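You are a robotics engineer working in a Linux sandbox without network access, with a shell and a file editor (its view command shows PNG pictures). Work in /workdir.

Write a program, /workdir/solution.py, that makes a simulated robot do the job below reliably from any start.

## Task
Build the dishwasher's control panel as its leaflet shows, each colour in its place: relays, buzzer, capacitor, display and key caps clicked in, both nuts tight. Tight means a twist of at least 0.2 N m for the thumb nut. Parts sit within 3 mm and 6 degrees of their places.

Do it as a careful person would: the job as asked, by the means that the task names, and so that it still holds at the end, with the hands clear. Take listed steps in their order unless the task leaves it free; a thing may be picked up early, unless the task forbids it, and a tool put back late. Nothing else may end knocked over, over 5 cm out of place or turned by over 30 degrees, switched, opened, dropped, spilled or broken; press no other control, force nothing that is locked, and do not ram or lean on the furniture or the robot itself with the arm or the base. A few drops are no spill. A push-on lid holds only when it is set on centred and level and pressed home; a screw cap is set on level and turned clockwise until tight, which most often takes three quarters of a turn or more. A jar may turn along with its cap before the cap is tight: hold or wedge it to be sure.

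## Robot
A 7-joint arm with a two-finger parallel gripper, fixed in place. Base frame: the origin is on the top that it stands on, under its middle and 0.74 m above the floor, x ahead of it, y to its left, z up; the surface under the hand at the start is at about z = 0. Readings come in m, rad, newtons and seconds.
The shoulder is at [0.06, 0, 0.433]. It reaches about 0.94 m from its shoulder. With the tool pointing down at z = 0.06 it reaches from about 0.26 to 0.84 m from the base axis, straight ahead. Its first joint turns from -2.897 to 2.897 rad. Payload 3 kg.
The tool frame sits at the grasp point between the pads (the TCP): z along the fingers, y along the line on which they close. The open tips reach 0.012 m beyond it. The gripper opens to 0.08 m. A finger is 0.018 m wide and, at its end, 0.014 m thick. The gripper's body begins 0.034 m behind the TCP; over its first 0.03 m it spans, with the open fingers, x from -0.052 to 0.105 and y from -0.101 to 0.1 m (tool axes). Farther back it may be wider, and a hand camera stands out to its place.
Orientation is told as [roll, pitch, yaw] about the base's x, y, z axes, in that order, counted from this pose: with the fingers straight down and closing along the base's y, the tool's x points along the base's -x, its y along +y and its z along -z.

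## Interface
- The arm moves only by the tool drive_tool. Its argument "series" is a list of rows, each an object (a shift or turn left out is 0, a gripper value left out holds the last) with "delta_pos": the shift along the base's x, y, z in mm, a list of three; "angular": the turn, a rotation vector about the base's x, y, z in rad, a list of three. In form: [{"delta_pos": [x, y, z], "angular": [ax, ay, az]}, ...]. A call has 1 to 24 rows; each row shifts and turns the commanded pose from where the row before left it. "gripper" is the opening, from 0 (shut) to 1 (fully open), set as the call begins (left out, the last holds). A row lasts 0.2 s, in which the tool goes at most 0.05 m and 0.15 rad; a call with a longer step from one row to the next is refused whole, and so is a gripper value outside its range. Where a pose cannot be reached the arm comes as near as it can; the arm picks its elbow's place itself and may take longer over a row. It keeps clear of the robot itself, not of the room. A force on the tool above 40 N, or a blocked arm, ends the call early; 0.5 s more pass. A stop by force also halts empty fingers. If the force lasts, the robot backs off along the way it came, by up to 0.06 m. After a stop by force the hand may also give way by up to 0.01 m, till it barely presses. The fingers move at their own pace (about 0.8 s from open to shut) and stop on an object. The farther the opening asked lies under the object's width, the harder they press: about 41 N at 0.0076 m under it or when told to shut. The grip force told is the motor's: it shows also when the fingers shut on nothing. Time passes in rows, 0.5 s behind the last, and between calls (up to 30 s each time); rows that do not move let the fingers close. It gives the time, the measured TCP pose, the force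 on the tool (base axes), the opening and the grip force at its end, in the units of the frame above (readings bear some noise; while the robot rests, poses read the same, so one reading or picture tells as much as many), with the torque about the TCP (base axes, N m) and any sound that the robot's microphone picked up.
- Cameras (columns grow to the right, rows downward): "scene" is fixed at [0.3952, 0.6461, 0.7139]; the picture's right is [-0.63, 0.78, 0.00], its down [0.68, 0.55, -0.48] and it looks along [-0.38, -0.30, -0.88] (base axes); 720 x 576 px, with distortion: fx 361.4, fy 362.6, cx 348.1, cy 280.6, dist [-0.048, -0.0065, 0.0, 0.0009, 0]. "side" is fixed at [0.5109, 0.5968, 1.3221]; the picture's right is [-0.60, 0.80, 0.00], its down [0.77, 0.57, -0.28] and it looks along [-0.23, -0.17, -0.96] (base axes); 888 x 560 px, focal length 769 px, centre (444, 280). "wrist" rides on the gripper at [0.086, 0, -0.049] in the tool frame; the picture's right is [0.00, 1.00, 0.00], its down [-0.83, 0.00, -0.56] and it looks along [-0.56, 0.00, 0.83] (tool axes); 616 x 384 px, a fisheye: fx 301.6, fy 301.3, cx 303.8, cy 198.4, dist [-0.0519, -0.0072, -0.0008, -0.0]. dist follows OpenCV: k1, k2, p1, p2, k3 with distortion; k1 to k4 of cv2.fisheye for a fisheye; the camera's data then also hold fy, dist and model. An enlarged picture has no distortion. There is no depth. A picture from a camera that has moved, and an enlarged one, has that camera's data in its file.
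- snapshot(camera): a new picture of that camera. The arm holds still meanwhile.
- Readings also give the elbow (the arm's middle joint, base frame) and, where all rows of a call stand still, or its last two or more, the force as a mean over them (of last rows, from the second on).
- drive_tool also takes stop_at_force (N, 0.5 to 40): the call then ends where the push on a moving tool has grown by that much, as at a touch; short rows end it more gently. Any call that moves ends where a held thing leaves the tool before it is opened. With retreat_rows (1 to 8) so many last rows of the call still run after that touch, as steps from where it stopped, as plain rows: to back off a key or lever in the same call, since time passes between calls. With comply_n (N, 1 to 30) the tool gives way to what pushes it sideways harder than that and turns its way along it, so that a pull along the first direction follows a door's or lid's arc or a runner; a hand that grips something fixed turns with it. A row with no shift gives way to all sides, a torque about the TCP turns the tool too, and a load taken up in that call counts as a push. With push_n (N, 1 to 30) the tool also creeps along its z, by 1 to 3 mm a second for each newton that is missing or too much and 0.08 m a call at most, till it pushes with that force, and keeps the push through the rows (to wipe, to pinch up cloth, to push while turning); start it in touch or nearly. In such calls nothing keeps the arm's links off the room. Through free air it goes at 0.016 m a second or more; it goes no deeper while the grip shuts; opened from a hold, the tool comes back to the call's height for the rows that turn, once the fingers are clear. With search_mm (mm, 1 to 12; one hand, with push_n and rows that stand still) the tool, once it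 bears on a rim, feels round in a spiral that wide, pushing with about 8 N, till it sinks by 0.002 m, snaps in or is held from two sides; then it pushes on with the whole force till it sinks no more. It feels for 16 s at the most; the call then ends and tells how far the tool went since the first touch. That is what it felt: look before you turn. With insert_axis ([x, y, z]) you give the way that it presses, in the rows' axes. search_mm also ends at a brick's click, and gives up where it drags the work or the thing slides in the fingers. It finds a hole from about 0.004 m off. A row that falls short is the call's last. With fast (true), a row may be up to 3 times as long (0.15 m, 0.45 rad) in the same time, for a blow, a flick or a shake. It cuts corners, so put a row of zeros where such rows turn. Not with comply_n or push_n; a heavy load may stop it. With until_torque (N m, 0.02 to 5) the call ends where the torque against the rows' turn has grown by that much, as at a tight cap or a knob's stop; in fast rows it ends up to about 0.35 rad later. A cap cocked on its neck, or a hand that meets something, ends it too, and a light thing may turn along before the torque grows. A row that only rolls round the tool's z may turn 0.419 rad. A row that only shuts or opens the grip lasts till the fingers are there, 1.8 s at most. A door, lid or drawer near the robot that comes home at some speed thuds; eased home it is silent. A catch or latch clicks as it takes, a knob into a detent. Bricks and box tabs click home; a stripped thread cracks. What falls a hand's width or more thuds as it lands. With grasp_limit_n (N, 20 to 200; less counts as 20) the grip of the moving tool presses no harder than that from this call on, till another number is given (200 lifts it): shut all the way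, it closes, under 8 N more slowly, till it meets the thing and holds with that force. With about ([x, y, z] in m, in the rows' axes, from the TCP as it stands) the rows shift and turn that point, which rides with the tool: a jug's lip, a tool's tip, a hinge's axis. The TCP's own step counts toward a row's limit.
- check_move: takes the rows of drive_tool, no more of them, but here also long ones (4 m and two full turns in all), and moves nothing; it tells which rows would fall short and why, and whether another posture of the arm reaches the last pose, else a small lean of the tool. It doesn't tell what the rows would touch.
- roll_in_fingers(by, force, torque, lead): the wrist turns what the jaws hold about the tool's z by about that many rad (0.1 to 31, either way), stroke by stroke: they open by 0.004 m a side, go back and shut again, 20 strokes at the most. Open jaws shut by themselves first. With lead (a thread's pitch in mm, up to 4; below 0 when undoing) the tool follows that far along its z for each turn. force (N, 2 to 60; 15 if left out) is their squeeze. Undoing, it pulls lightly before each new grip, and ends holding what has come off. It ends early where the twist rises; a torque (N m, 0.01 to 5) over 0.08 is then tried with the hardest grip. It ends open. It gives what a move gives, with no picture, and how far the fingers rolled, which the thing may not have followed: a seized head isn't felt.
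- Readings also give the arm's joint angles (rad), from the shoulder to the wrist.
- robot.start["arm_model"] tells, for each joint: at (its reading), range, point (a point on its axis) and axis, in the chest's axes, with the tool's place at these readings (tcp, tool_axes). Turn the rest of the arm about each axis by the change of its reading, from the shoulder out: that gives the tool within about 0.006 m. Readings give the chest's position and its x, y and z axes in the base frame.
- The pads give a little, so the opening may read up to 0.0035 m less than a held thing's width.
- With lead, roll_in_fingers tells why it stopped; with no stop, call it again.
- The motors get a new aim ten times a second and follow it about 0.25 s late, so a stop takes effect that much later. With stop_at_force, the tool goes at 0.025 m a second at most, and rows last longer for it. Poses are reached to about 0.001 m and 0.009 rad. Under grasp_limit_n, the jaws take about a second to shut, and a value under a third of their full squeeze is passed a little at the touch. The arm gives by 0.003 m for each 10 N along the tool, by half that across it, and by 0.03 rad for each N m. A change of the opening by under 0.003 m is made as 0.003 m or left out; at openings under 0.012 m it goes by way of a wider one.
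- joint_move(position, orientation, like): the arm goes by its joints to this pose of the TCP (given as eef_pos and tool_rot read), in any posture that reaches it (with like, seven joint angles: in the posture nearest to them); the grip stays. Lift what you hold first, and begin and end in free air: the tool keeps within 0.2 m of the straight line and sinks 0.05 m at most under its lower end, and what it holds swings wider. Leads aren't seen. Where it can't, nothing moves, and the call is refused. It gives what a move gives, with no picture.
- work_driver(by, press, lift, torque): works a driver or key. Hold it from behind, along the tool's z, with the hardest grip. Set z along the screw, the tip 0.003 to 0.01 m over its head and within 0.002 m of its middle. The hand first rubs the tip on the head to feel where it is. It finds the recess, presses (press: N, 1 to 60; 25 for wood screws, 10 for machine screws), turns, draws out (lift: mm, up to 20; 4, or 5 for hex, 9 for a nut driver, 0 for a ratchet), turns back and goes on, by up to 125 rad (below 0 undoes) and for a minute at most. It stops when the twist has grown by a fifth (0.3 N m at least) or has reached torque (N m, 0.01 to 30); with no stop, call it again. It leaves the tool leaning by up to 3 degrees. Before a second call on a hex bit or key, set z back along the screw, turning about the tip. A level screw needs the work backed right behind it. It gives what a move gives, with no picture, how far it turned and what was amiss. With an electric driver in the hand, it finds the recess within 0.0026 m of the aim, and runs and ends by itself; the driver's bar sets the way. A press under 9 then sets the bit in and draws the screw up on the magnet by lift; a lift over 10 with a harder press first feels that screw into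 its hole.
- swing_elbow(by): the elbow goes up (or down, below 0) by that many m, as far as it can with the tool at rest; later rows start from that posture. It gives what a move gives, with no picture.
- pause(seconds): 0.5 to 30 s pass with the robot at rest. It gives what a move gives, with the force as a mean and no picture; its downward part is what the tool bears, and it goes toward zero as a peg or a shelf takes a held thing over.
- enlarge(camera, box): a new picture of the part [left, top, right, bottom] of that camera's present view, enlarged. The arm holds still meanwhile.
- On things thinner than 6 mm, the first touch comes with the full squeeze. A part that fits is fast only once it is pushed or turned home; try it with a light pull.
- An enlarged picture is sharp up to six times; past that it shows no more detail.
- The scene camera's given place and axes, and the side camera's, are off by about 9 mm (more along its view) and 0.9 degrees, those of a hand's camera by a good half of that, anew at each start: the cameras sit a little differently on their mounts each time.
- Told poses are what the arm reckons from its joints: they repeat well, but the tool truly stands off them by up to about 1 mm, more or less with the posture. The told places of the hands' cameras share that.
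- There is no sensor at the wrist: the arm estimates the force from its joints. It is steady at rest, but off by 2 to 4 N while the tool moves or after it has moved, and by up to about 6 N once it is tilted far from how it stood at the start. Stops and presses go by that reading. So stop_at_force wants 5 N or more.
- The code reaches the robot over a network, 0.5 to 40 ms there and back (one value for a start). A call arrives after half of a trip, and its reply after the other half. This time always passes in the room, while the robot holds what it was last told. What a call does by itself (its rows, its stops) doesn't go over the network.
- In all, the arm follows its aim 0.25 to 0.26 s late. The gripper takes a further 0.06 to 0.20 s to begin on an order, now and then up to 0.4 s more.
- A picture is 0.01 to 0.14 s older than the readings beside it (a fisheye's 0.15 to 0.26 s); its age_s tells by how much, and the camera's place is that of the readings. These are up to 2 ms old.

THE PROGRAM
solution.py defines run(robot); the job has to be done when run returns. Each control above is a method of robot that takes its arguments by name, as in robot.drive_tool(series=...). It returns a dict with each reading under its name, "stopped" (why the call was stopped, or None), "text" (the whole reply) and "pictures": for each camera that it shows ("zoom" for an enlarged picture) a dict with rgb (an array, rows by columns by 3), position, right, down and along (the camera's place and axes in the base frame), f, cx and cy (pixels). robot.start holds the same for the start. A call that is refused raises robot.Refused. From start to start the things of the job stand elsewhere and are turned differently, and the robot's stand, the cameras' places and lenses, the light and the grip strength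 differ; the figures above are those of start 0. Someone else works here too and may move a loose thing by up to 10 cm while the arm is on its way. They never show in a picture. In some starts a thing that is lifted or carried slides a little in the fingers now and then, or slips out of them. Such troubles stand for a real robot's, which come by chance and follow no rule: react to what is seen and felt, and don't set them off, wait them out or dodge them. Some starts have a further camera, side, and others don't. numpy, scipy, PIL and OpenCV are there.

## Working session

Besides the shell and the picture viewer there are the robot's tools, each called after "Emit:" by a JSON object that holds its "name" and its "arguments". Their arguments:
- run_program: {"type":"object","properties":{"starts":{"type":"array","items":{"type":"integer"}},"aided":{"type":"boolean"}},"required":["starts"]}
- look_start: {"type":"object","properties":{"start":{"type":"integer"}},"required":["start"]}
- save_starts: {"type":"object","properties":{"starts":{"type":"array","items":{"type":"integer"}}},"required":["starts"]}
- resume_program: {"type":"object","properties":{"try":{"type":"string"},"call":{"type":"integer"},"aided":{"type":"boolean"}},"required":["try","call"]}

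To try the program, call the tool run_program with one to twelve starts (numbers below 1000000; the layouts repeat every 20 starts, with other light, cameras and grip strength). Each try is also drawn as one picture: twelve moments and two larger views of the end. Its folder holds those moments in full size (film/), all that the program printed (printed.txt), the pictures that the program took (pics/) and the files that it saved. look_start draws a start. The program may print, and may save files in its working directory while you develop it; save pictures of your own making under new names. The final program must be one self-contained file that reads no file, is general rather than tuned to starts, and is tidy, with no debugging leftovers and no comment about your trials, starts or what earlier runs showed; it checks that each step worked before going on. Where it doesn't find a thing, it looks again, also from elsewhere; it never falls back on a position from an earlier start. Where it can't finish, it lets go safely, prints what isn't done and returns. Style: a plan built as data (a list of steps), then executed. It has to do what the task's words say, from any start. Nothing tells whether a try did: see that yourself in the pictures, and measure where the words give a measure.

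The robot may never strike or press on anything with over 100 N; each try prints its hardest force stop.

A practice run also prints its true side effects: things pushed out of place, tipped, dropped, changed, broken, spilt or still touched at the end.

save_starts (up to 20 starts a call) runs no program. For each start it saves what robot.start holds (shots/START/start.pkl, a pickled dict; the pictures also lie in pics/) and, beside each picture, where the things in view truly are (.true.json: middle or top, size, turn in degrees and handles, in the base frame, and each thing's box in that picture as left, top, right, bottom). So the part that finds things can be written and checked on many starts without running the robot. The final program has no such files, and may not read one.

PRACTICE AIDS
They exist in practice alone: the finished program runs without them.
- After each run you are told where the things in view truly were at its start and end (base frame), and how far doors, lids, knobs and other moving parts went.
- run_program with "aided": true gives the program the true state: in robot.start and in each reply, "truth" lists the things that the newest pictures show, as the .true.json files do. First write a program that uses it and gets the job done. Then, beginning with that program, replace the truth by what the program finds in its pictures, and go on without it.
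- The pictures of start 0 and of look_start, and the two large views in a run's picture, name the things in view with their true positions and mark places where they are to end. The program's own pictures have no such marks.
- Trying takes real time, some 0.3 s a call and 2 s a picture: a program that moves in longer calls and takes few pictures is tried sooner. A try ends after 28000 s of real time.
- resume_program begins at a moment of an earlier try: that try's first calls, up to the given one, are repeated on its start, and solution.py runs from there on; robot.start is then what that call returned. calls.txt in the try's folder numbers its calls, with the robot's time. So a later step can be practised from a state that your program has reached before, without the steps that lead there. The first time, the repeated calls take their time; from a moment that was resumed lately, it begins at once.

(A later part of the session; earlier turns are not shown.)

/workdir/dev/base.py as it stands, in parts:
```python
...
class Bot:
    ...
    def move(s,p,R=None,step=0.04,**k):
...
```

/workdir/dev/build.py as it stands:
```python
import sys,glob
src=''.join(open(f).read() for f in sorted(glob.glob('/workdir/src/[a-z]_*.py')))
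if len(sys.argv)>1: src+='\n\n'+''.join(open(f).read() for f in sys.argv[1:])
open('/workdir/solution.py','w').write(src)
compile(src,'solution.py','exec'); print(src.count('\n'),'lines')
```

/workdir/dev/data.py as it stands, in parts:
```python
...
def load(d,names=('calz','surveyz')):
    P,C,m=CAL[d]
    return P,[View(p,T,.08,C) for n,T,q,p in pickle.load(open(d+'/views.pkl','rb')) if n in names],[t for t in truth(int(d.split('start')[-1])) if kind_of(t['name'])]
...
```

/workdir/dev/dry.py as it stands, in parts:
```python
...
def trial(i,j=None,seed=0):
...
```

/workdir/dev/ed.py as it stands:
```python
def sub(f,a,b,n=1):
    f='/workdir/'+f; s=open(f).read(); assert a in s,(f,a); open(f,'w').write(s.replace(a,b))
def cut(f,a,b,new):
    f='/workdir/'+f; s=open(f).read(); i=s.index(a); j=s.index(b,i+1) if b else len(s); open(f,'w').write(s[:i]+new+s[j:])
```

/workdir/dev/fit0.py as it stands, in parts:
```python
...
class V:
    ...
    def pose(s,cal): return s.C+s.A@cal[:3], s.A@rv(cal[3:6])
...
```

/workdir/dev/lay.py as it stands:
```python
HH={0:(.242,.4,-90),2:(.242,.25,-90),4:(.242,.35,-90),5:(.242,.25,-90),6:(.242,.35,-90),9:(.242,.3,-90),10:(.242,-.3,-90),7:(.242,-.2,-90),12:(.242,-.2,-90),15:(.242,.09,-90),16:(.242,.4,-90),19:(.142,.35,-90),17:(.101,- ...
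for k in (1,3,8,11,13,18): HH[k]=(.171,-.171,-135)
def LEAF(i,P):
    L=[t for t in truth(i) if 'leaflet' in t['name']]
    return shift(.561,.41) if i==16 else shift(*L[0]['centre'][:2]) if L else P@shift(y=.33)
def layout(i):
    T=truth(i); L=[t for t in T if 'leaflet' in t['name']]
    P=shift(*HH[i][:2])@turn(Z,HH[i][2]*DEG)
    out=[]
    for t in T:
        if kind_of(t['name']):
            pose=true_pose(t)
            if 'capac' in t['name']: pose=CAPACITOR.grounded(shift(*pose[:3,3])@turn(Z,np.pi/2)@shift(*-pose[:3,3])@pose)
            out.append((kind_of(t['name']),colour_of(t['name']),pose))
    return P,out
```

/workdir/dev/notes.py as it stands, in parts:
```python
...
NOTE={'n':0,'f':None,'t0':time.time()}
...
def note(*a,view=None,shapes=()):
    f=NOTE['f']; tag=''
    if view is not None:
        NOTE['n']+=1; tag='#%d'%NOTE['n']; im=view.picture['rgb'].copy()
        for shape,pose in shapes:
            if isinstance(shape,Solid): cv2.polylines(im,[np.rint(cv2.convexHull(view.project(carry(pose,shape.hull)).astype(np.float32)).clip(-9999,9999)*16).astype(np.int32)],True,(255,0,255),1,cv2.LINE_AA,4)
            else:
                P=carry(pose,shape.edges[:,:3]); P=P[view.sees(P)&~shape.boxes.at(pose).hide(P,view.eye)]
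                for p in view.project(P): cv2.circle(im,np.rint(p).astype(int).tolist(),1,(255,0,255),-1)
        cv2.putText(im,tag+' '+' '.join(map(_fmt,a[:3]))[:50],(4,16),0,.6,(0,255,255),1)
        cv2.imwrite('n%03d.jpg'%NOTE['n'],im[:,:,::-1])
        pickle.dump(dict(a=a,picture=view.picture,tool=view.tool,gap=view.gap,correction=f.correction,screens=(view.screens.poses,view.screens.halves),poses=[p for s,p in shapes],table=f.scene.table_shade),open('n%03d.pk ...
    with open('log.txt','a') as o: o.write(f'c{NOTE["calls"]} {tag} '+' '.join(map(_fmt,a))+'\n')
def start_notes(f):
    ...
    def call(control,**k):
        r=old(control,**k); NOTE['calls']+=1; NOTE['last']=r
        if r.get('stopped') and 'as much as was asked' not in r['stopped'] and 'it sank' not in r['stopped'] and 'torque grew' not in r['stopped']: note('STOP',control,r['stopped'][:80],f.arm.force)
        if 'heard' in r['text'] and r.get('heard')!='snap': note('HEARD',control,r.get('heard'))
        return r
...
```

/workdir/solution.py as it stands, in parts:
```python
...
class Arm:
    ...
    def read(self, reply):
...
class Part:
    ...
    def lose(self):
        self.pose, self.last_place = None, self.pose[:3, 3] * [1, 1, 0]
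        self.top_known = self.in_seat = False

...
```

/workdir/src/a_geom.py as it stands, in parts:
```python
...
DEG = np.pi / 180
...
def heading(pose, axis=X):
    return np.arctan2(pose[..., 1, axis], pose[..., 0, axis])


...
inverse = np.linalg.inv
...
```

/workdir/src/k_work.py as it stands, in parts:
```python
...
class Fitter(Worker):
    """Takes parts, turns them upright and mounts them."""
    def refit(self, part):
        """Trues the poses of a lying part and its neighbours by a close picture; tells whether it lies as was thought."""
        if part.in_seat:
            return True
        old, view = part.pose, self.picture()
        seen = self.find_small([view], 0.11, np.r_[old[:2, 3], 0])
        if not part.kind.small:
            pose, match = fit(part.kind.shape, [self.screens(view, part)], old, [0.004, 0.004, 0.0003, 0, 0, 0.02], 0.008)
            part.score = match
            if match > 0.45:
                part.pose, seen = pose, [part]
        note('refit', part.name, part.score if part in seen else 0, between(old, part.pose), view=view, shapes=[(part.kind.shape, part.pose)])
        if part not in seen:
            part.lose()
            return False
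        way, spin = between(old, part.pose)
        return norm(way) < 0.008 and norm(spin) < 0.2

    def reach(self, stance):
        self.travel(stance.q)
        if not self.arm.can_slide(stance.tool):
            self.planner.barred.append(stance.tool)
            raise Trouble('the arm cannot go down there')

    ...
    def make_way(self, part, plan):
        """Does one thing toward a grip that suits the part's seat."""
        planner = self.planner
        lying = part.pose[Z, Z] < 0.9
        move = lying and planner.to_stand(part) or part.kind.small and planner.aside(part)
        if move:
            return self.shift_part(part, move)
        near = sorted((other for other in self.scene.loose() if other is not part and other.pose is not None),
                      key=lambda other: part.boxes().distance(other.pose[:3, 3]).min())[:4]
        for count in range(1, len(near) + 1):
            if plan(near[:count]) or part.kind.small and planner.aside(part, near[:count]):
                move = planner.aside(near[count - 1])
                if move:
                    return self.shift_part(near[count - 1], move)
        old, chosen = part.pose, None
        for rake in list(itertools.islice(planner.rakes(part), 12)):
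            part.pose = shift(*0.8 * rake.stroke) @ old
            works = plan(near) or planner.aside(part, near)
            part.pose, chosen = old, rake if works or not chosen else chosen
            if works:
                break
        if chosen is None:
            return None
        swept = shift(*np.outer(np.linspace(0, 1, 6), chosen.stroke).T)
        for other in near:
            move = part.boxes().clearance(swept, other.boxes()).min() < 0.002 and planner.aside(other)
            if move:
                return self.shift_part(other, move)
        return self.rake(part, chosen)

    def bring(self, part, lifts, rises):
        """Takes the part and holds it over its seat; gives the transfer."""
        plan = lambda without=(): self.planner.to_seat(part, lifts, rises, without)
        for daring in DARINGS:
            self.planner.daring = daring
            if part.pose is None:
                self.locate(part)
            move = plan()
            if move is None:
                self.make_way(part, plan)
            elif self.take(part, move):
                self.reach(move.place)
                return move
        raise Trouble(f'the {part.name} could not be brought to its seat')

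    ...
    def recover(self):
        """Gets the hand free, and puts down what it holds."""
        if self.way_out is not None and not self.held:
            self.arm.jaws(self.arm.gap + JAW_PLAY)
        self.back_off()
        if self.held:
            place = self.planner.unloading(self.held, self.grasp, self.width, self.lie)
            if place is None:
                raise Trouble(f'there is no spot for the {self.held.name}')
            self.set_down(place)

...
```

```bash
cd /workdir; cat src/a_geom.py src/b_kin.py src/e_view.py; which py-spy
```

```text
"""Builds the dishwasher's control panel with the hand camera as the only eye.

The job is the list PLAN. Each step finds its part, plans grips and arm postures against a box
model of the table, does the work by feel and checks the result before the next step begins.
"""
import itertools
from dataclasses import dataclass, field

import cv2
import numpy as np
from scipy.ndimage import (binary_closing, binary_dilation, binary_fill_holes, binary_opening, find_objects,
                           gaussian_filter, label)
from scipy.spatial.transform import Rotation

MM = 0.001
DEG = np.pi / 180
X, Y, Z = 0, 1, 2


class Trouble(Exception):
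    """An attempt went wrong in a way that another attempt may get round."""


class Blocked(Trouble):
    """The arm does not get to a pose."""


# ---------------------------------------------------------------- poses and boxes

def shift(x=0.0, y=0.0, z=0.0):
    x, y, z = np.broadcast_arrays(x, y, z)
    pose = np.zeros(x.shape + (4, 4)) + np.eye(4)
    pose[..., 0, 3], pose[..., 1, 3], pose[..., 2, 3] = x, y, z
    return pose


def turn(axis, angle):
    pose = np.zeros(np.shape(angle) + (4, 4)) + np.eye(4)
    i, j = (axis + 1) % 3, (axis + 2) % 3
    pose[..., i, i] = pose[..., j, j] = np.cos(angle)
    pose[..., j, i], pose[..., i, j] = np.sin(angle), -np.sin(angle)
    return pose


def nudge(six):
    """The pose made of a shift and a rotation vector."""
    pose = np.eye(4)
    pose[:3, 3], pose[:3, :3] = six[:3], cv2.Rodrigues(np.array(six[3:], float))[0]
    return pose


def between(a, b):
    """Shift and rotation vector, in base axes, that lead from pose a to pose b."""
    return b[:3, 3] - a[:3, 3], Rotation.from_matrix(b[:3, :3] @ a[:3, :3].T).as_rotvec()


def blend(a, b, shares):
    step, spin = between(a, b)
    poses = shift(*(a[:3, 3] + np.outer(shares, step)).T)
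    poses[:, :3, :3] = Rotation.from_rotvec(np.outer(shares, spin)).as_matrix() @ a[:3, :3]
    return poses


def carry(pose, points):
    return points @ np.swapaxes(pose[..., :3, :3], -1, -2) + pose[..., None, :3, 3]


def heading(pose, axis=X):
    return np.arctan2(pose[..., 1, axis], pose[..., 0, axis])


def wrap(angle, period=2 * np.pi):
    return (angle + period / 2) % period - period / 2


def norm(vectors):
    return np.linalg.norm(vectors, axis=-1)


inverse = np.linalg.inv
DOWN = turn(Y, np.pi)
CORNERS = np.array(list(itertools.product((-1.0, 1.0), repeat=3)))


@dataclass
class Boxes:
    poses: np.ndarray
    halves: np.ndarray

    @staticmethod
    def spanning(*spans):
        """Boxes from (x0, x1, y0, y1, z0, z1) in mm."""
        spans = np.reshape(spans, (-1, 3, 2)) * MM
        return Boxes(shift(*spans.mean(2).T), abs(spans[..., 1] - spans[..., 0]) / 2)

    def __add__(self, other):
        return Boxes(np.concatenate([self.poses, other.poses]), np.concatenate([self.halves, other.halves]))

    def __getitem__(self, which):
        return Boxes(self.poses[which], self.halves[which])

    def at(self, pose):
        return Boxes(pose @ self.poses, self.halves)

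    def grown(self, margin):
        return Boxes(self.poses, self.halves + margin)

    def corners(self):
        return carry(self.poses, CORNERS * self.halves[:, None])

    def distance(self, points):
        """Signed distance from each point to each box."""
        x, y, z = (abs(points @ axis.T - (axis * self.poses[:, :3, 3]).sum(1)) - half
                   for axis, half in zip(np.moveaxis(self.poses[:, :3, :3], 2, 0), self.halves.T))
        outside = np.sqrt(sum(np.maximum(v, 0) ** 2 for v in (x, y, z)))
        return outside + np.minimum(np.maximum(np.maximum(x, y), z), 0)

    def hide(self, points, eye, skin=0.6 * MM):
        """Which of the points cannot be seen from the eye."""
        rotations = self.poses[:, :3, :3]
        start = np.einsum('nbi,bij->nbj', points[:, None] - self.poses[:, :3, 3], rotations)
        way = np.einsum('ni,bij->nbj', eye - points, rotations) + 1e-12
        low, high = (skin - self.halves - start) / way, (self.halves - skin - start) / way
        enter, leave = np.minimum(low, high).max(2), np.maximum(low, high).min(2)
        return ((leave > enter) & (leave > 0) & (enter < 1)).any(1)

    def clearance(self, poses, others, enough=0.03):
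        """For each pose of these boxes the least gap to the others, by separating axes."""
        placed = poses[:, None] @ self.poses
        gaps = np.full(len(poses), enough)
        near = others.distance(placed[..., :3, 3]) < norm(self.halves)[:, None] + enough
        n, a, b = np.nonzero(near)
        back = np.swapaxes(placed[n, a, :3, :3], 1, 2)
        r = back @ others.poses[b, :3, :3]
        t = np.einsum('nij,nj->ni', back, others.poses[b, :3, 3] - placed[n, a, :3, 3])
        ha, hb, s = self.halves[a], others.halves[b], abs(r)
        u, v = [1, 2, 0], [2, 0, 1]
        edges = (abs(t[:, v, None] * r[:, u] - t[:, u, None] * r[:, v]) - ha[:, u, None] * s[:, v]
                 - ha[:, v, None] * s[:, u] - hb[:, None, u] * s[:, :, v] - hb[:, None, v] * s[:, :, u])
        length = np.sqrt(np.maximum(1 - r ** 2, 1e-6))
        gap = np.max([(abs(t) - ha - np.einsum('nij,nj->ni', s, hb)).max(1),
                      (abs(np.einsum('ni,nij->nj', t, r)) - hb - np.einsum('ni,nij->nj', ha, s)).max(1),
                      np.where(length > 0.01, edges / length, -1).max((1, 2))], 0)
        np.minimum.at(gaps, n, gap)
        return gaps


NOTHING = Boxes.spanning()


# ---------------------------------------------------------------- the robot's body

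SHOULDER = np.array([0.06, 0.0, 0.433])
UPPER_ARM = np.array([0.0825, 0.0, 0.316])
FOREARM = np.array([-0.0825, 0.0, 0.384])
WRIST = np.array([-0.088, 0.0, 0.207])
JOINT_RANGE = np.array([[-2.862, 2.862], [-1.727, 1.727], [-2.862, 2.862], [0.105, 3.036],
                        [-2.862, 2.862], [-0.575, 3.124], [-3.647, 2.076]])


def link_poses(q):
    """Poses of the upper arm, the forearm, the wrist and the tool at the joint angles q."""
    q = np.moveaxis(q, -1, 0)
    upper = shift(*SHOULDER) @ turn(Z, q[0]) @ turn(Y, q[1]) @ turn(Z, q[2])
    fore = upper @ shift(*UPPER_ARM) @ turn(Y, q[3]) @ shift(*FOREARM) @ turn(Z, q[4])
    wrist = fore @ turn(Y, q[5])
    return upper, fore, wrist, wrist @ shift(*WRIST) @ turn(Z, q[6])


def tool_pose(q):
    return link_poses(q)[3]


def joint_room(q):
    return np.minimum(q - JOINT_RANGE[:, 0], JOINT_RANGE[:, 1] - q)


def outward(point):
    return np.r_[point[:2] - SHOULDER[:2], 0] / norm(point[:2] - SHOULDER[:2])


def within_reach(tools):
    """Which of the tool poses the stretched arm gets to."""
    x, y, z = np.moveaxis(carry(inverse(tools), SHOULDER[None])[..., 0, :], -1, 0)
    return np.hypot(np.hypot(x, y) - abs(WRIST[X]), z + WRIST[Z]) < norm(UPPER_ARM) + norm(FOREARM) - 0.004


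def postures_for(tool, spacing=4 * DEG):
    """All sets of joint angles that put the tool at this pose, sampled along the last joint."""
    q7 = np.arange(*JOINT_RANGE[6], spacing)
    wrist = tool @ turn(Z, -q7) @ shift(*-WRIST)
    span = wrist[:, :3, 3] - SHOULDER
    a, b = norm(UPPER_ARM), norm(FOREARM)
    bend = (norm(span) ** 2 - a * a - b * b) / (2 * a * b)
    q4 = (np.arctan2(UPPER_ARM[X], UPPER_ARM[Z]) - np.arctan2(FOREARM[X], FOREARM[Z])
          + np.arccos(bend.clip(-1, 1)))
    u = turn(Y, -q4)[:, :3, :3] @ UPPER_ARM + FOREARM
    w = np.einsum('nij,ni->nj', wrist[:, :3, :3], span)
    sine = -w[:, Y] / (u[:, X] + 1e-12)
    good = (abs(bend) < 1) & (abs(sine) < 1)
    q7, wrist, q4, u, w, first = (v[good] for v in (q7, wrist, q4, u, w, np.arcsin(sine.clip(-1, 1))))
    found = []
    for q5 in (first, wrap(np.pi - first)):
        q6 = wrap(np.arctan2(u[:, X] * np.cos(q5), u[:, Z]) - np.arctan2(w[:, X], w[:, Z]))
        r = wrist @ turn(Y, -q6) @ turn(Z, -q5) @ turn(Y, -q4)
        for s in (1, -1):
            found.append(np.c_[np.arctan2(s * r[:, 1, 2], s * r[:, 0, 2]), s * np.arccos(r[:, 2, 2].clip(-1, 1)),
                               np.arctan2(s * r[:, 2, 1], -s * r[:, 2, 0]), q4, q5, q6, q7])
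    found = np.concatenate(found)
    return found[joint_room(found).min(1) > 0]


def column(x, y, radius, z0, z1):
    """An upright cylinder as four crossed boxes; sizes in mm."""
    slat = Boxes.spanning((-radius, radius, -0.42 * radius, 0.42 * radius, z0, z1))
    return sum((slat.at(shift(x * MM, y * MM) @ turn(Z, k * np.pi / 4)) for k in range(4)), NOTHING)


STAND = (Boxes.spanning((-200, 146, -129, 213, 73, 100), (-95, 80, -95, 95, 100, 125), (-95, 60, -60, 60, 100, 200))
         + column(0, 0, 110, 0, 73) + column(60, 0, 71, 100, 200) + column(60, 0, 60, 200, 380)
         + column(-164, 169, 32, 100, 1200))
ARM_BALLS = [np.array(balls) * MM for balls in (
    [(0, 0, 150, 58), (10, 0, 220, 60), (60, 50, 290, 60), (82, 60, 316, 60), (82, -60, 316, 60)],
    [(0, -30, -340, 60), (0, 0, -280, 60), (0, 0, -220, 58), (0, 55, -180, 42), (0, 85, -130, 30),
     (0, 90, -80, 32), (0, 75, 0, 55)],
    [(0, 0, 0, 55), (-88, 0, -42, 48), (-88, 0, 10, 50), (-88, 0, 60, 48)])]
HUB_BALLS = np.array([(0, 70, 0, 60), (0, -70, 0, 60), (0, 0, 0, 58), (0, -30, -70, 58)]) * MM
PALM = (Boxes.spanning((-21, 21, -102, 102, -42, -34), (-26, 26, -102, 102, -60, -42), (-32, 32, -103, 103, -112, -60),
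                       (-52, -21, -19, 19, -84, -42), (26, 90, -12, 12, -98, -62), (-80, -40, -25, 25, -140, -110))
        + Boxes.spanning((-15, 15, -21, 21, -15, 16)).at(shift(0.0977, 0, -0.0645) @ turn(Y, -0.597)))
TIP = 12 * MM


def hand(opening):
    half = opening / 2 / MM
    finger = Boxes.spanning((-9, 9, half, half + 14, -8, 12), (-10, 10, half + 2, half + 20, -20, -8),
                            (-10.5, 10.5, half + 4, half + 26, -34, -20))
    return finger + finger.at(turn(Z, np.pi)) + PALM


def arm_clearance(q, obstacles):
    """For each posture the least gap between the arm's links and the obstacles or the shoulder."""
    centres = np.concatenate([carry(pose, balls[:, :3]) for pose, balls in zip(link_poses(q), ARM_BALLS)], 1)
    radii = np.concatenate(ARM_BALLS)[:, 3]
    hub = carry(shift(*SHOULDER) @ turn(Z, q[:, 0]), HUB_BALLS[:, :3])
    to_hub = norm(centres[:, -8:, None] - hub[:, None]) - radii[-8:, None] - HUB_BALLS[:, 3]
    return np.minimum((obstacles.distance(centres).min(2) - radii).min(1), to_hub.min((1, 2)))


# ---------------------------------------------------------------- pictures and outline fitting

COLOUR_BINS = (24, 50, 50)


def camera_pose(picture):
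    pose = shift(*picture['position'])
    u, _, vt = np.linalg.svd(np.array([picture['right'], picture['down'], picture['along']]).T)
    pose[:3, :3] = u @ vt
    return pose


def to_pixels(local, picture):
    """Pixel places of points that are given in the camera's axes."""
    flat = local[..., :2] / np.maximum(local[..., 2:], 1e-4)
    if picture.get('model') == 'fisheye':
        aside = norm(local[..., :2])[..., None] + 1e-12
        angle = np.minimum(np.arctan2(aside, local[..., 2:]), 1.5)
        flat = local[..., :2] / aside * angle * np.polyval([*picture['dist'][::-1], 1], angle ** 2)
    return flat * [picture['f'], picture.get('fy', picture['f'])] + [picture['cx'] - 0.5, picture['cy'] - 0.5]


def sample(image, pixels):
    pixels = pixels.astype(np.float32).clip(-1e4, 1e4)
    return cv2.remap(image, pixels[..., 0], pixels[..., 1], cv2.INTER_LINEAR, borderMode=cv2.BORDER_REPLICATE)


def shades(colours):
    """Brightness, redness and blueness on a log scale."""
    red, green, blue = np.moveaxis(np.log(colours + 6), -1, 0)
    return np.stack([(red + green + blue) / 3, red - green, blue - green], -1)


def colour_bins(colours):
    cells = ((shades(colours) - [1.8, -2, -2]) / [0.16, 0.08, 0.08]).astype(int)
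    return np.ravel_multi_index(np.moveaxis(cells, -1, 0), COLOUR_BINS, 'clip')


def colour_counts(colours):
    bins = colour_bins(colours).ravel()
    counts = np.bincount(bins, minlength=np.prod(COLOUR_BINS)) / len(bins)
    return gaussian_filter(counts.reshape(COLOUR_BINS), 0.9, truncate=3).ravel()


class View:
    """A picture of the hand camera, with the boxes that may hide things in it."""

    def __init__(self, picture, tool, gap, correction):
        self.picture, self.tool, self.gap, self.screens = picture, tool, gap, NOTHING
        self.image = cv2.GaussianBlur(picture['rgb'].astype(np.float32), (0, 0), 0.9)
        self.lens = inverse(tool) @ camera_pose(picture)
        self.correct(correction)

    def correct(self, correction):
        self.camera = self.tool @ correction @ self.lens
        self.eye = self.camera[:3, 3]

    def project(self, points):
        return to_pixels((points - self.eye) @ self.camera[:3, :3], self.picture)

    def within(self, pixels, rim=3):
        size = np.array(self.image.shape[1::-1])
        return ((pixels > rim) & (pixels < size - rim) & (norm(pixels - size / 2) < 0.48 * size[0] * (
            1 if 'model' in self.picture else 2))[..., None]).all(-1)

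    def sees(self, points):
        return self.within(self.project(points)) & ~self.screens.hide(points, self.eye, -1.5 * MM)

    def focus(self):
        """The point of the table in the middle of the picture."""
        return self.eye - self.camera[:3, Z] * self.eye[Z] / self.camera[Z, Z]

    def table_shade(self, table):
        """The table's shade with the brightness that it has in this picture."""
        every = shades(self.image[::8, ::8]).reshape(-1, 3)
        alike = every[(norm(every[:, 1:] - table[1:]) < 0.06) & (abs(every[:, 0] - table[0]) < 0.9), 0]
        return np.r_[np.median(alike) if len(alike) > 200 else table[0], table[1:]]

    def scale(self, point):
        """Pixels for each metre at this point."""
        return self.picture['f'] / max((point - self.eye) @ self.camera[:3, Z], 0.03)


def ring(x, y, radius, z, count=24):
    """Points and tangents on a level circle; sizes in mm."""
    a = np.arange(count) * 2 * np.pi / count
    return np.c_[(x + radius * np.cos(a)) * MM, (y + radius * np.sin(a)) * MM, 0 * a + z * MM,
                 -np.sin(a), np.cos(a), 0 * a]


def frame(x, y, length, width, z, spacing=5):
    """Points and tangents on a level rectangle; sizes in mm."""
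    corners = np.array([(x + a * length / 2, y + b * width / 2, z) for a, b in ((-1, -1), (1, -1), (1, 1), (-1, 1))])
    edges = []
    for a, b in zip(corners, np.roll(corners, -1, 0)):
        span = norm(b - a)
        shares = np.linspace(2, span - 2, int(span / spacing) + 2)[:, None] / span
        edges.append(np.c_[(a + (b - a) * shares) * MM, 0 * shares + (b - a) / span])
    return np.vstack(edges)


@dataclass
class Trace:
    """A shape's outline in one view: body points, their pixels and the normals there."""
    view: View
    points: np.ndarray
    pixels: np.ndarray
    normals: np.ndarray
    offsets: np.ndarray = None
    scores: np.ndarray = None

    def scan(self, image, reach):
        """The image along each normal, averaged a little along the outline."""
        self.offsets = np.arange(-reach, reach + 1.0)
        lines = self.pixels[:, None] + self.normals[:, None] * self.offsets[:, None]
        along = self.normals[:, None, ::-1] * [1.5, -1.5]
        return (sample(image, lines - along) + sample(image, lines) + sample(image, lines + along)) / 3

    def moved(self, pose):
        return ((self.view.project(carry(pose, self.points)) - self.pixels) * self.normals).sum(-1)

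    def peaks(self, spread):
        """The offset and the score of the best peak near each point."""
        s = self.scores
        peak = np.pad((s[:, 1:-1] >= s[:, 2:]) & (s[:, 1:-1] > s[:, :-2]), ((0, 0), (1, 1)))
        k = np.argmax(s * peak * np.exp(-0.5 * (self.offsets / spread) ** 2), 1).clip(1, s.shape[1] - 2)
        i = np.arange(len(s))
        a, b, c = s[i, k - 1], s[i, k], s[i, k + 1]
        return self.offsets[k] + (0.5 * (a - c) / np.minimum(a - 2 * b + c, -1e-6)).clip(-1, 1), b * peak[i, k]


def blur_rows(rows, sigma):
    return cv2.GaussianBlur(rows, (2 * int(3 * sigma) + 3, 1), sigma, borderType=cv2.BORDER_REPLICATE)


@dataclass
class Drawing:
    """A large thing, known in pictures by its edges."""
    boxes: Boxes
    edges: np.ndarray

    def trace(self, view, pose, reach):
        world = carry(pose, self.edges[:, :3])
        seen = view.sees(world) & ~self.boxes.at(pose).hide(world, view.eye)
        if seen.sum() < 8:
            return None
        pixels = view.project(world[seen])
        along = view.project(world[seen] + self.edges[seen, 3:] @ pose[:3, :3].T * 1e-4) - pixels
        trace = Trace(view, self.edges[seen, :3], pixels, along[:, ::-1] * [1, -1] / norm(along)[:, None])
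        pixel_reach = reach * view.scale(world[seen].mean(0))
        slope = norm(np.gradient(trace.scan(view.image, int(pixel_reach) + 4), axis=1))
        trace.scores = blur_rows(slope / (slope + 5), max(pixel_reach / 8, 0.6))
        return trace


@dataclass
class Solid:
    """A small convex thing of one colour, known in pictures by its silhouette."""
    boxes: Boxes
    hull: np.ndarray

    def filling(self, view, pose):
        """The colours seen at points spread through the thing."""
        chance = np.random.default_rng(0)
        mixed = np.einsum('nk,nki->ni', chance.dirichlet([0.5] * 3, 400), chance.choice(self.hull, (400, 3)))
        points = carry(pose, 0.85 * mixed)
        return sample(view.image, view.project(points)[None])[0, view.sees(points)]

    def trace(self, view, pose, reach):
        pixels = view.project(carry(pose, self.hull)).astype(np.float32)
        order = cv2.convexHull(pixels, returnPoints=False)[:, 0]
        order = np.r_[order, order[0]]
        sides = np.diff(pixels[order], axis=0)
        run = np.r_[0, np.cumsum(norm(sides))]
        marks = np.linspace(0, run[-1], 80, endpoint=False)
        points = np.stack([np.interp(marks, run, v) for v in self.hull[order].T], 1)
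        along = sides[np.searchsorted(run, marks, 'right') - 1]
        seen = view.sees(carry(pose, points))
        inside = self.filling(view, pose)
        if seen.sum() < 8 or len(inside) < 20:
            return None
        normals = along[:, ::-1] * [1, -1] / norm(along)[:, None]
        trace = Trace(view, points[seen], view.project(carry(pose, points[seen])), normals[seen])
        scale = view.scale(pose[:3, 3])
        wide = trace.scan(view.image, int(9 * MM * scale))
        own, other = colour_counts(inside), colour_counts(wide[:, trace.offsets > 1.5 * MM * scale])
        lines = trace.scan(view.image, int(1.5 * reach * scale) + 7)
        likeness = (own / (own + other + 1e-6))[colour_bins(lines)]
        sigma = max(reach * scale / 4, 2.5)
        leaving = np.maximum(-np.gradient(blur_rows(likeness, sigma), axis=1) * sigma * 2.5, 0)
        slope = norm(np.gradient(lines ** 2, axis=1))
        sharp = blur_rows(slope / (slope + 300), sigma / 4) ** 2
        trace.scores = np.sqrt(leaving) * sharp / (sharp.max(1, keepdims=True) + 0.02)
        return trace


def slopes(function, count):
    """The value of a function at zero and its derivatives there."""
    value = function(np.zeros(count))
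    return value, np.stack([(function(step) - value) / 1e-5 for step in 1e-5 * np.eye(count)], 1)


def robust_step(misses, jacobian, weights, spread, prior, drift):
    """The change of the unknowns that explains most of the misses and keeps near what was expected."""
    step = np.zeros(len(prior))
    for width in spread * np.array([2, 1.4, 1, 0.7, 0.5, 0.5]):
        w = weights / (1 + ((misses - jacobian @ step) / width) ** 2)
        step = np.linalg.solve(jacobian.T @ (jacobian * w[:, None]) + np.diag(prior ** -2.0),
                               jacobian.T @ (w * misses) - drift / prior ** 2)
    return step


def fit(shape, views, pose, play, reach, axes=np.eye(4)):
    """Moves a shape till its outline lies on the pictures; gives the pose and how well it matches, 0 to 1.

    play is how far the pose may be off, as shifts along and turns about the given axes.
    """
    play = np.maximum(play, 1e-6)
    pivot = shift(*pose[:3, 3]) @ shift(*-axes[:3, 3]) @ axes
    placed = lambda six: pivot @ nudge(six) @ inverse(pivot) @ pose
    chance = np.random.default_rng(0)
    total, spread = np.zeros(6), play
    finest = max(0.8 * MM, 2 / max(view.scale(pose[:3, 3]) for view in views))
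    for stage in [reach, *(r for r in reach * 0.5 ** np.arange(6) if r > finest), finest, finest]:
        traces = [t for t in (shape.trace(view, placed(total), stage) for view in views) if t]
        if not traces:
            return pose, 0.0
        jacobian = slopes(lambda six: np.concatenate([t.moved(placed(total + six)) for t in traces]), 6)[1]
        pixel_stage = stage * traces[0].view.scale(pose[:3, 3])
        if stage > finest:
            steps = chance.normal(size=(1500, 6)) * spread * chance.choice([0.3, 1.0], (1500, 1))
            moves = np.split(steps @ jacobian.T, np.cumsum([len(t.points) for t in traces]), 1)
            score = sum(t.scores[np.arange(len(t.points)), np.rint(m - t.offsets[0]).astype(int).clip(
                0, len(t.offsets) - 1)].sum(1) for t, m in zip(traces, moves)) / len(jacobian)
            total = total + steps[np.argmax(score - 0.004 * (((total + steps) / play) ** 2).sum(1))]
            spread = spread * 0.6
        else:
            misses, weights = np.concatenate([t.peaks(pixel_stage) for t in traces], 1)
            total = total + robust_step(misses, jacobian, weights, pixel_stage / 2, play, total)
    return placed(total), float(np.mean(np.exp(-(2 * misses / pixel_stage) ** 2) * np.minimum(weights / 0.35, 1)))which: no py-spy in (/usr/local/sbin:/usr/local/bin:/usr/sbin:/usr/bin:/sbin:/bin)
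```

```bash
cd /workdir; pkill -f dry.py; export OMP_NUM_THREADS=1 OPENBLAS_NUM_THREADS=1; cat > /tmp/ft.py <<'E'
import faulthandler,sys
faulthandler.dump_traceback_later(70,repeat=True)
sys.argv=['dry.py','2,9']
exec(open('/workdir/dev/dry.py').read())
E
SLIP=0.12 timeout 150 python3 /tmp/ft.py 2>&1 | cut -c1-200 | tail -40; grep -n "" solution.py | sed -n 1p
```

```text
Timeout (0:01:10)!
Thread 0x00007efeb3949780 (most recent call first):
  File "<string>", line 113 in <genexpr>
  File "<string>", line 113 in distance
  File "<string>", line 131 in clearance
  File "<string>", line 1310 in rakes
  File "<string>", line 1688 in make_way
  File "<string>", line 1712 in bring
  File "<string>", line 1775 in click_in
  File "<string>", line 1893 in attempt
  File "<string>", line 74 in trial
  File "<string>", line 82 in <module>
  File "/tmp/ft.py", line 4 in <module>
Timeout (0:01:10)!
Thread 0x00007efeb3949780 (most recent call first):
  File "<string>", line 135 in clearance
  File "<string>", line 1310 in rakes
  File "<string>", line 1688 in make_way
  File "<string>", line 1712 in bring
  File "<string>", line 1775 in click_in
  File "<string>", line 1893 in attempt
  File "<string>", line 74 in trial
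  File "<string>", line 82 in <module>
  File "/tmp/ft.py", line 4 in <module>
1:"""Builds the dishwasher's control panel with the hand camera as the only eye.
```

```bash
cd /workdir; export OMP_NUM_THREADS=1 OPENBLAS_NUM_THREADS=1; cat > /tmp/ft.py <<'E'
import sys
sys.argv=['dry.py']
exec(open('/workdir/dev/dry.py').read())
ATTEMPTS=2
DARINGS=DARINGS[[0,1,2,5,9]]
trial(2,9)
sc,q,k=pickle.load(open('/tmp/fail_2_9.pkl','rb'))
np.set_printoptions(precision=2,suppress=True)
for p in sc.parts:
    if p.pose is not None and not p.mounted: print(p.name,p.pose[:3,3]*1000,p.pose[Z,:3],(inverse(sc.panel)@p.pose)[:3,3]*1000)
print(sc.panel[:3,3],heading(sc.panel)/DEG,sc.parts[k].name)
E
SLIP=0.12 timeout 550 python3 /tmp/ft.py 2>&1 | sed 's/\[UN:[a-z_ 0-9]*\]/u/g'| cut -c1-300 | tail -40
```

```text
2 9 blue relay:[slip]s FAIL [263. 314.  31.] 142 4s
blue relay [263. 314.  31.] [ 0.  0. -1.] [-64.  21.  31.]
orange relay [144.  293.   10.5] [0. 0. 1.] [-43.  -98.   10.5]
buzzer [434. 599.   8.] [0. 0. 1.] [-349.  192.    8.]
capacitor [403. 520.   7.] [0. 1. 0.] [-270.  161.    7.]
display [363. 135.  12.] [0. 0. 1.] [115. 121.  12.]
fascia [218. -89.   0.] [0. 0. 1.] [339. -24.   0.]
left nut [385.  259.    7.5] [0. 0. 1.] [ -9.  143.    7.5]
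right nut [292.  -34.    7.5] [0. 0. 1.] [284.   50.    7.5]
red key cap [436. 104.   8.] [0. 1. 0.] [146. 194.   8.]
white key cap [ 371. -150.    8.] [0. 1. 0.] [400. 129.   8.]
yellow key cap [372. 360.   8.] [0. 1. 0.] [-110.  130.    8.]
purple key cap [ 574. -118.    8.] [0. 1. 0.] [368. 332.   8.]
green key cap [434. 196.   8.] [0. 1. 0.] [ 54. 192.   8.]
[0.24 0.25 0.  ] -90.0 blue relay
```

```bash
cd /workdir; export OMP_NUM_THREADS=1 OPENBLAS_NUM_THREADS=1; cat > /tmp/ft.py <<'E'
import sys
sys.argv=['dry.py']
exec(open('/workdir/dev/dry.py').read())
np.set_printoptions(precision=2,suppress=True)
mw=Fitter.make_way
def make_way(s,part,plan):
    t=time.time(); mw(s,part,plan); print(part.name,s.planner.daring,None if part.pose is None else (part.pose[:3,3]*1000,part.pose[Z,:3]),LOG[-3:],'%.0fs'%(time.time()-t),flush=True)
    if s.planner.daring>0.001: pickle.dump((s.scene,s.arm.q,s.scene.parts.index(part)),open('/tmp/stuck.pkl','wb')); os._exit(0)
Fitter.make_way=make_way
trial(2,9)
E
SLIP=0.12 timeout 550 python3 /tmp/ft.py 2>&1 | sed 's/\[UN:[a-z_ 0-9]*\]/u/g'| cut -c1-300 | tail -40
```

```text
black relay 0.0 (array([ 62., 430.,  14.]), array([-0., -1.,  0.])) ['!the black relay does not click in this way round', 's'] 1s
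black relay 0.0 (array([ 62. , 430. ,  10.5]), array([-0.,  0.,  1.])) ['!the black relay does not click in this way round', 's', 's'] 1s
blue relay 0.0 (array([162. , 530. ,  10.5]), array([-0., -0.,  1.])) ['slip', '!', 's'] 1s
blue relay 0.0 (array([162., 530.,  10.]), array([ 1., -0.,  0.])) ['s', '!the blue relay does not click in this way round', 's'] 1s
blue relay 0.0 (array([162. , 530. ,  10.5]), array([ 0., -0.,  1.])) ['!the blue relay does not click in this way round', 's', 's'] 1s
orange relay 0.0 (array([ 62., 450.,  10.]), array([-1., -0., -0.])) ['!the orange relay does not click in this way round', 's'] 1s
orange relay 0.0 (array([ 62. , 450. ,  10.5]), array([ 0., -0.,  1.])) ['!the orange relay does not click in this way round', 's', 's'] 1s
capacitor 0.0 (array([162. , 530. ,  10.5]), array([0., 0., 1.])) ['s'] 1s
display 0.0 None ['slip', '!', 'D-34,74'] 4s
display 0.0 None ['!', 'D-34,74', 'D-19,21'] 4s
display 0.0 None ['D-34,74', 'D-19,21', 'D8,42'] 4s
display 0.0 None ['D-19,21', 'D8,42', 'R-2,38'] 4s
display 0.0 None ['D8,42', 'R-2,38', 'D-19,15'] 4s
display 0.0007 (array([327.55, 305.12,  25.  ]), array([-1.,  0.,  0.])) ['D8,42', 'R-2,38', 'D-19,15'] 12s
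display 0.0007 (array([327.55, 305.12,  25.  ]), array([-1.,  0.,  0.])) ['D8,42', 'R-2,38', 'D-19,15'] 12s
display 0.0014 (array([327.55, 305.12,  25.  ]), array([-1.,  0.,  0.])) ['D8,42', 'R-2,38', 'D-19,15'] 12s
```

```bash
cd /workdir; export OMP_NUM_THREADS=1 OPENBLAS_NUM_THREADS=1; PYTHONPATH=dev python3 - <<'E'
from ed import *
sub('src/k_work.py',"""        if part not in seen:
            part.lose()
            return False
""","""        if part not in seen:
            self.planner.barred.append(self.arm.aim)
            part.lose()
            return False
""")
sub('src/k_work.py',"""        if chosen is None:
            return None
""","""        if chosen is None:
            return planner.barred.clear()
""")
sub('src/k_work.py',"""                self.reach(move.place)
                return move
""","""                self.planner.daring = 0.0
                self.reach(move.place)
                return move
""")
sub('src/k_work.py',"""        if self.way_out is not None and not self.held:
""","""        self.planner.daring = 0.0
        if self.way_out is not None and not self.held:
""")
sub('dev/notes.py',"poses=[p for s,p in shapes],","poses=[p for s,p in shapes],truth=NOTE.get('truth'),")
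sub('dev/notes.py',"NOTE['last']=r\n","NOTE['last']=r\n        if r.get('pictures'): NOTE['truth']=r.get('truth')\n")
E
python3 dev/build.py dev/notes.py; wc -l solution.py; cat dev/l.sh; ls
```

```text
1956 lines
1956 solution.py
#!/bin/bash
# usage: l.sh rundir [pattern-to-keep] ; compact log
grep -E "${2:-.}" $1/log.txt | sed -E 's/ +/ /g; s/\[ /[/g; s/ \]/]/g; s/-0\. /0 /g; s/-0\.\]/0]/g; s/0\. /0 /g; s/0\.\]/0]/g' | cut -c1-${3:-170}
dev
pics
runs
shots
solution.py
src
start0
```

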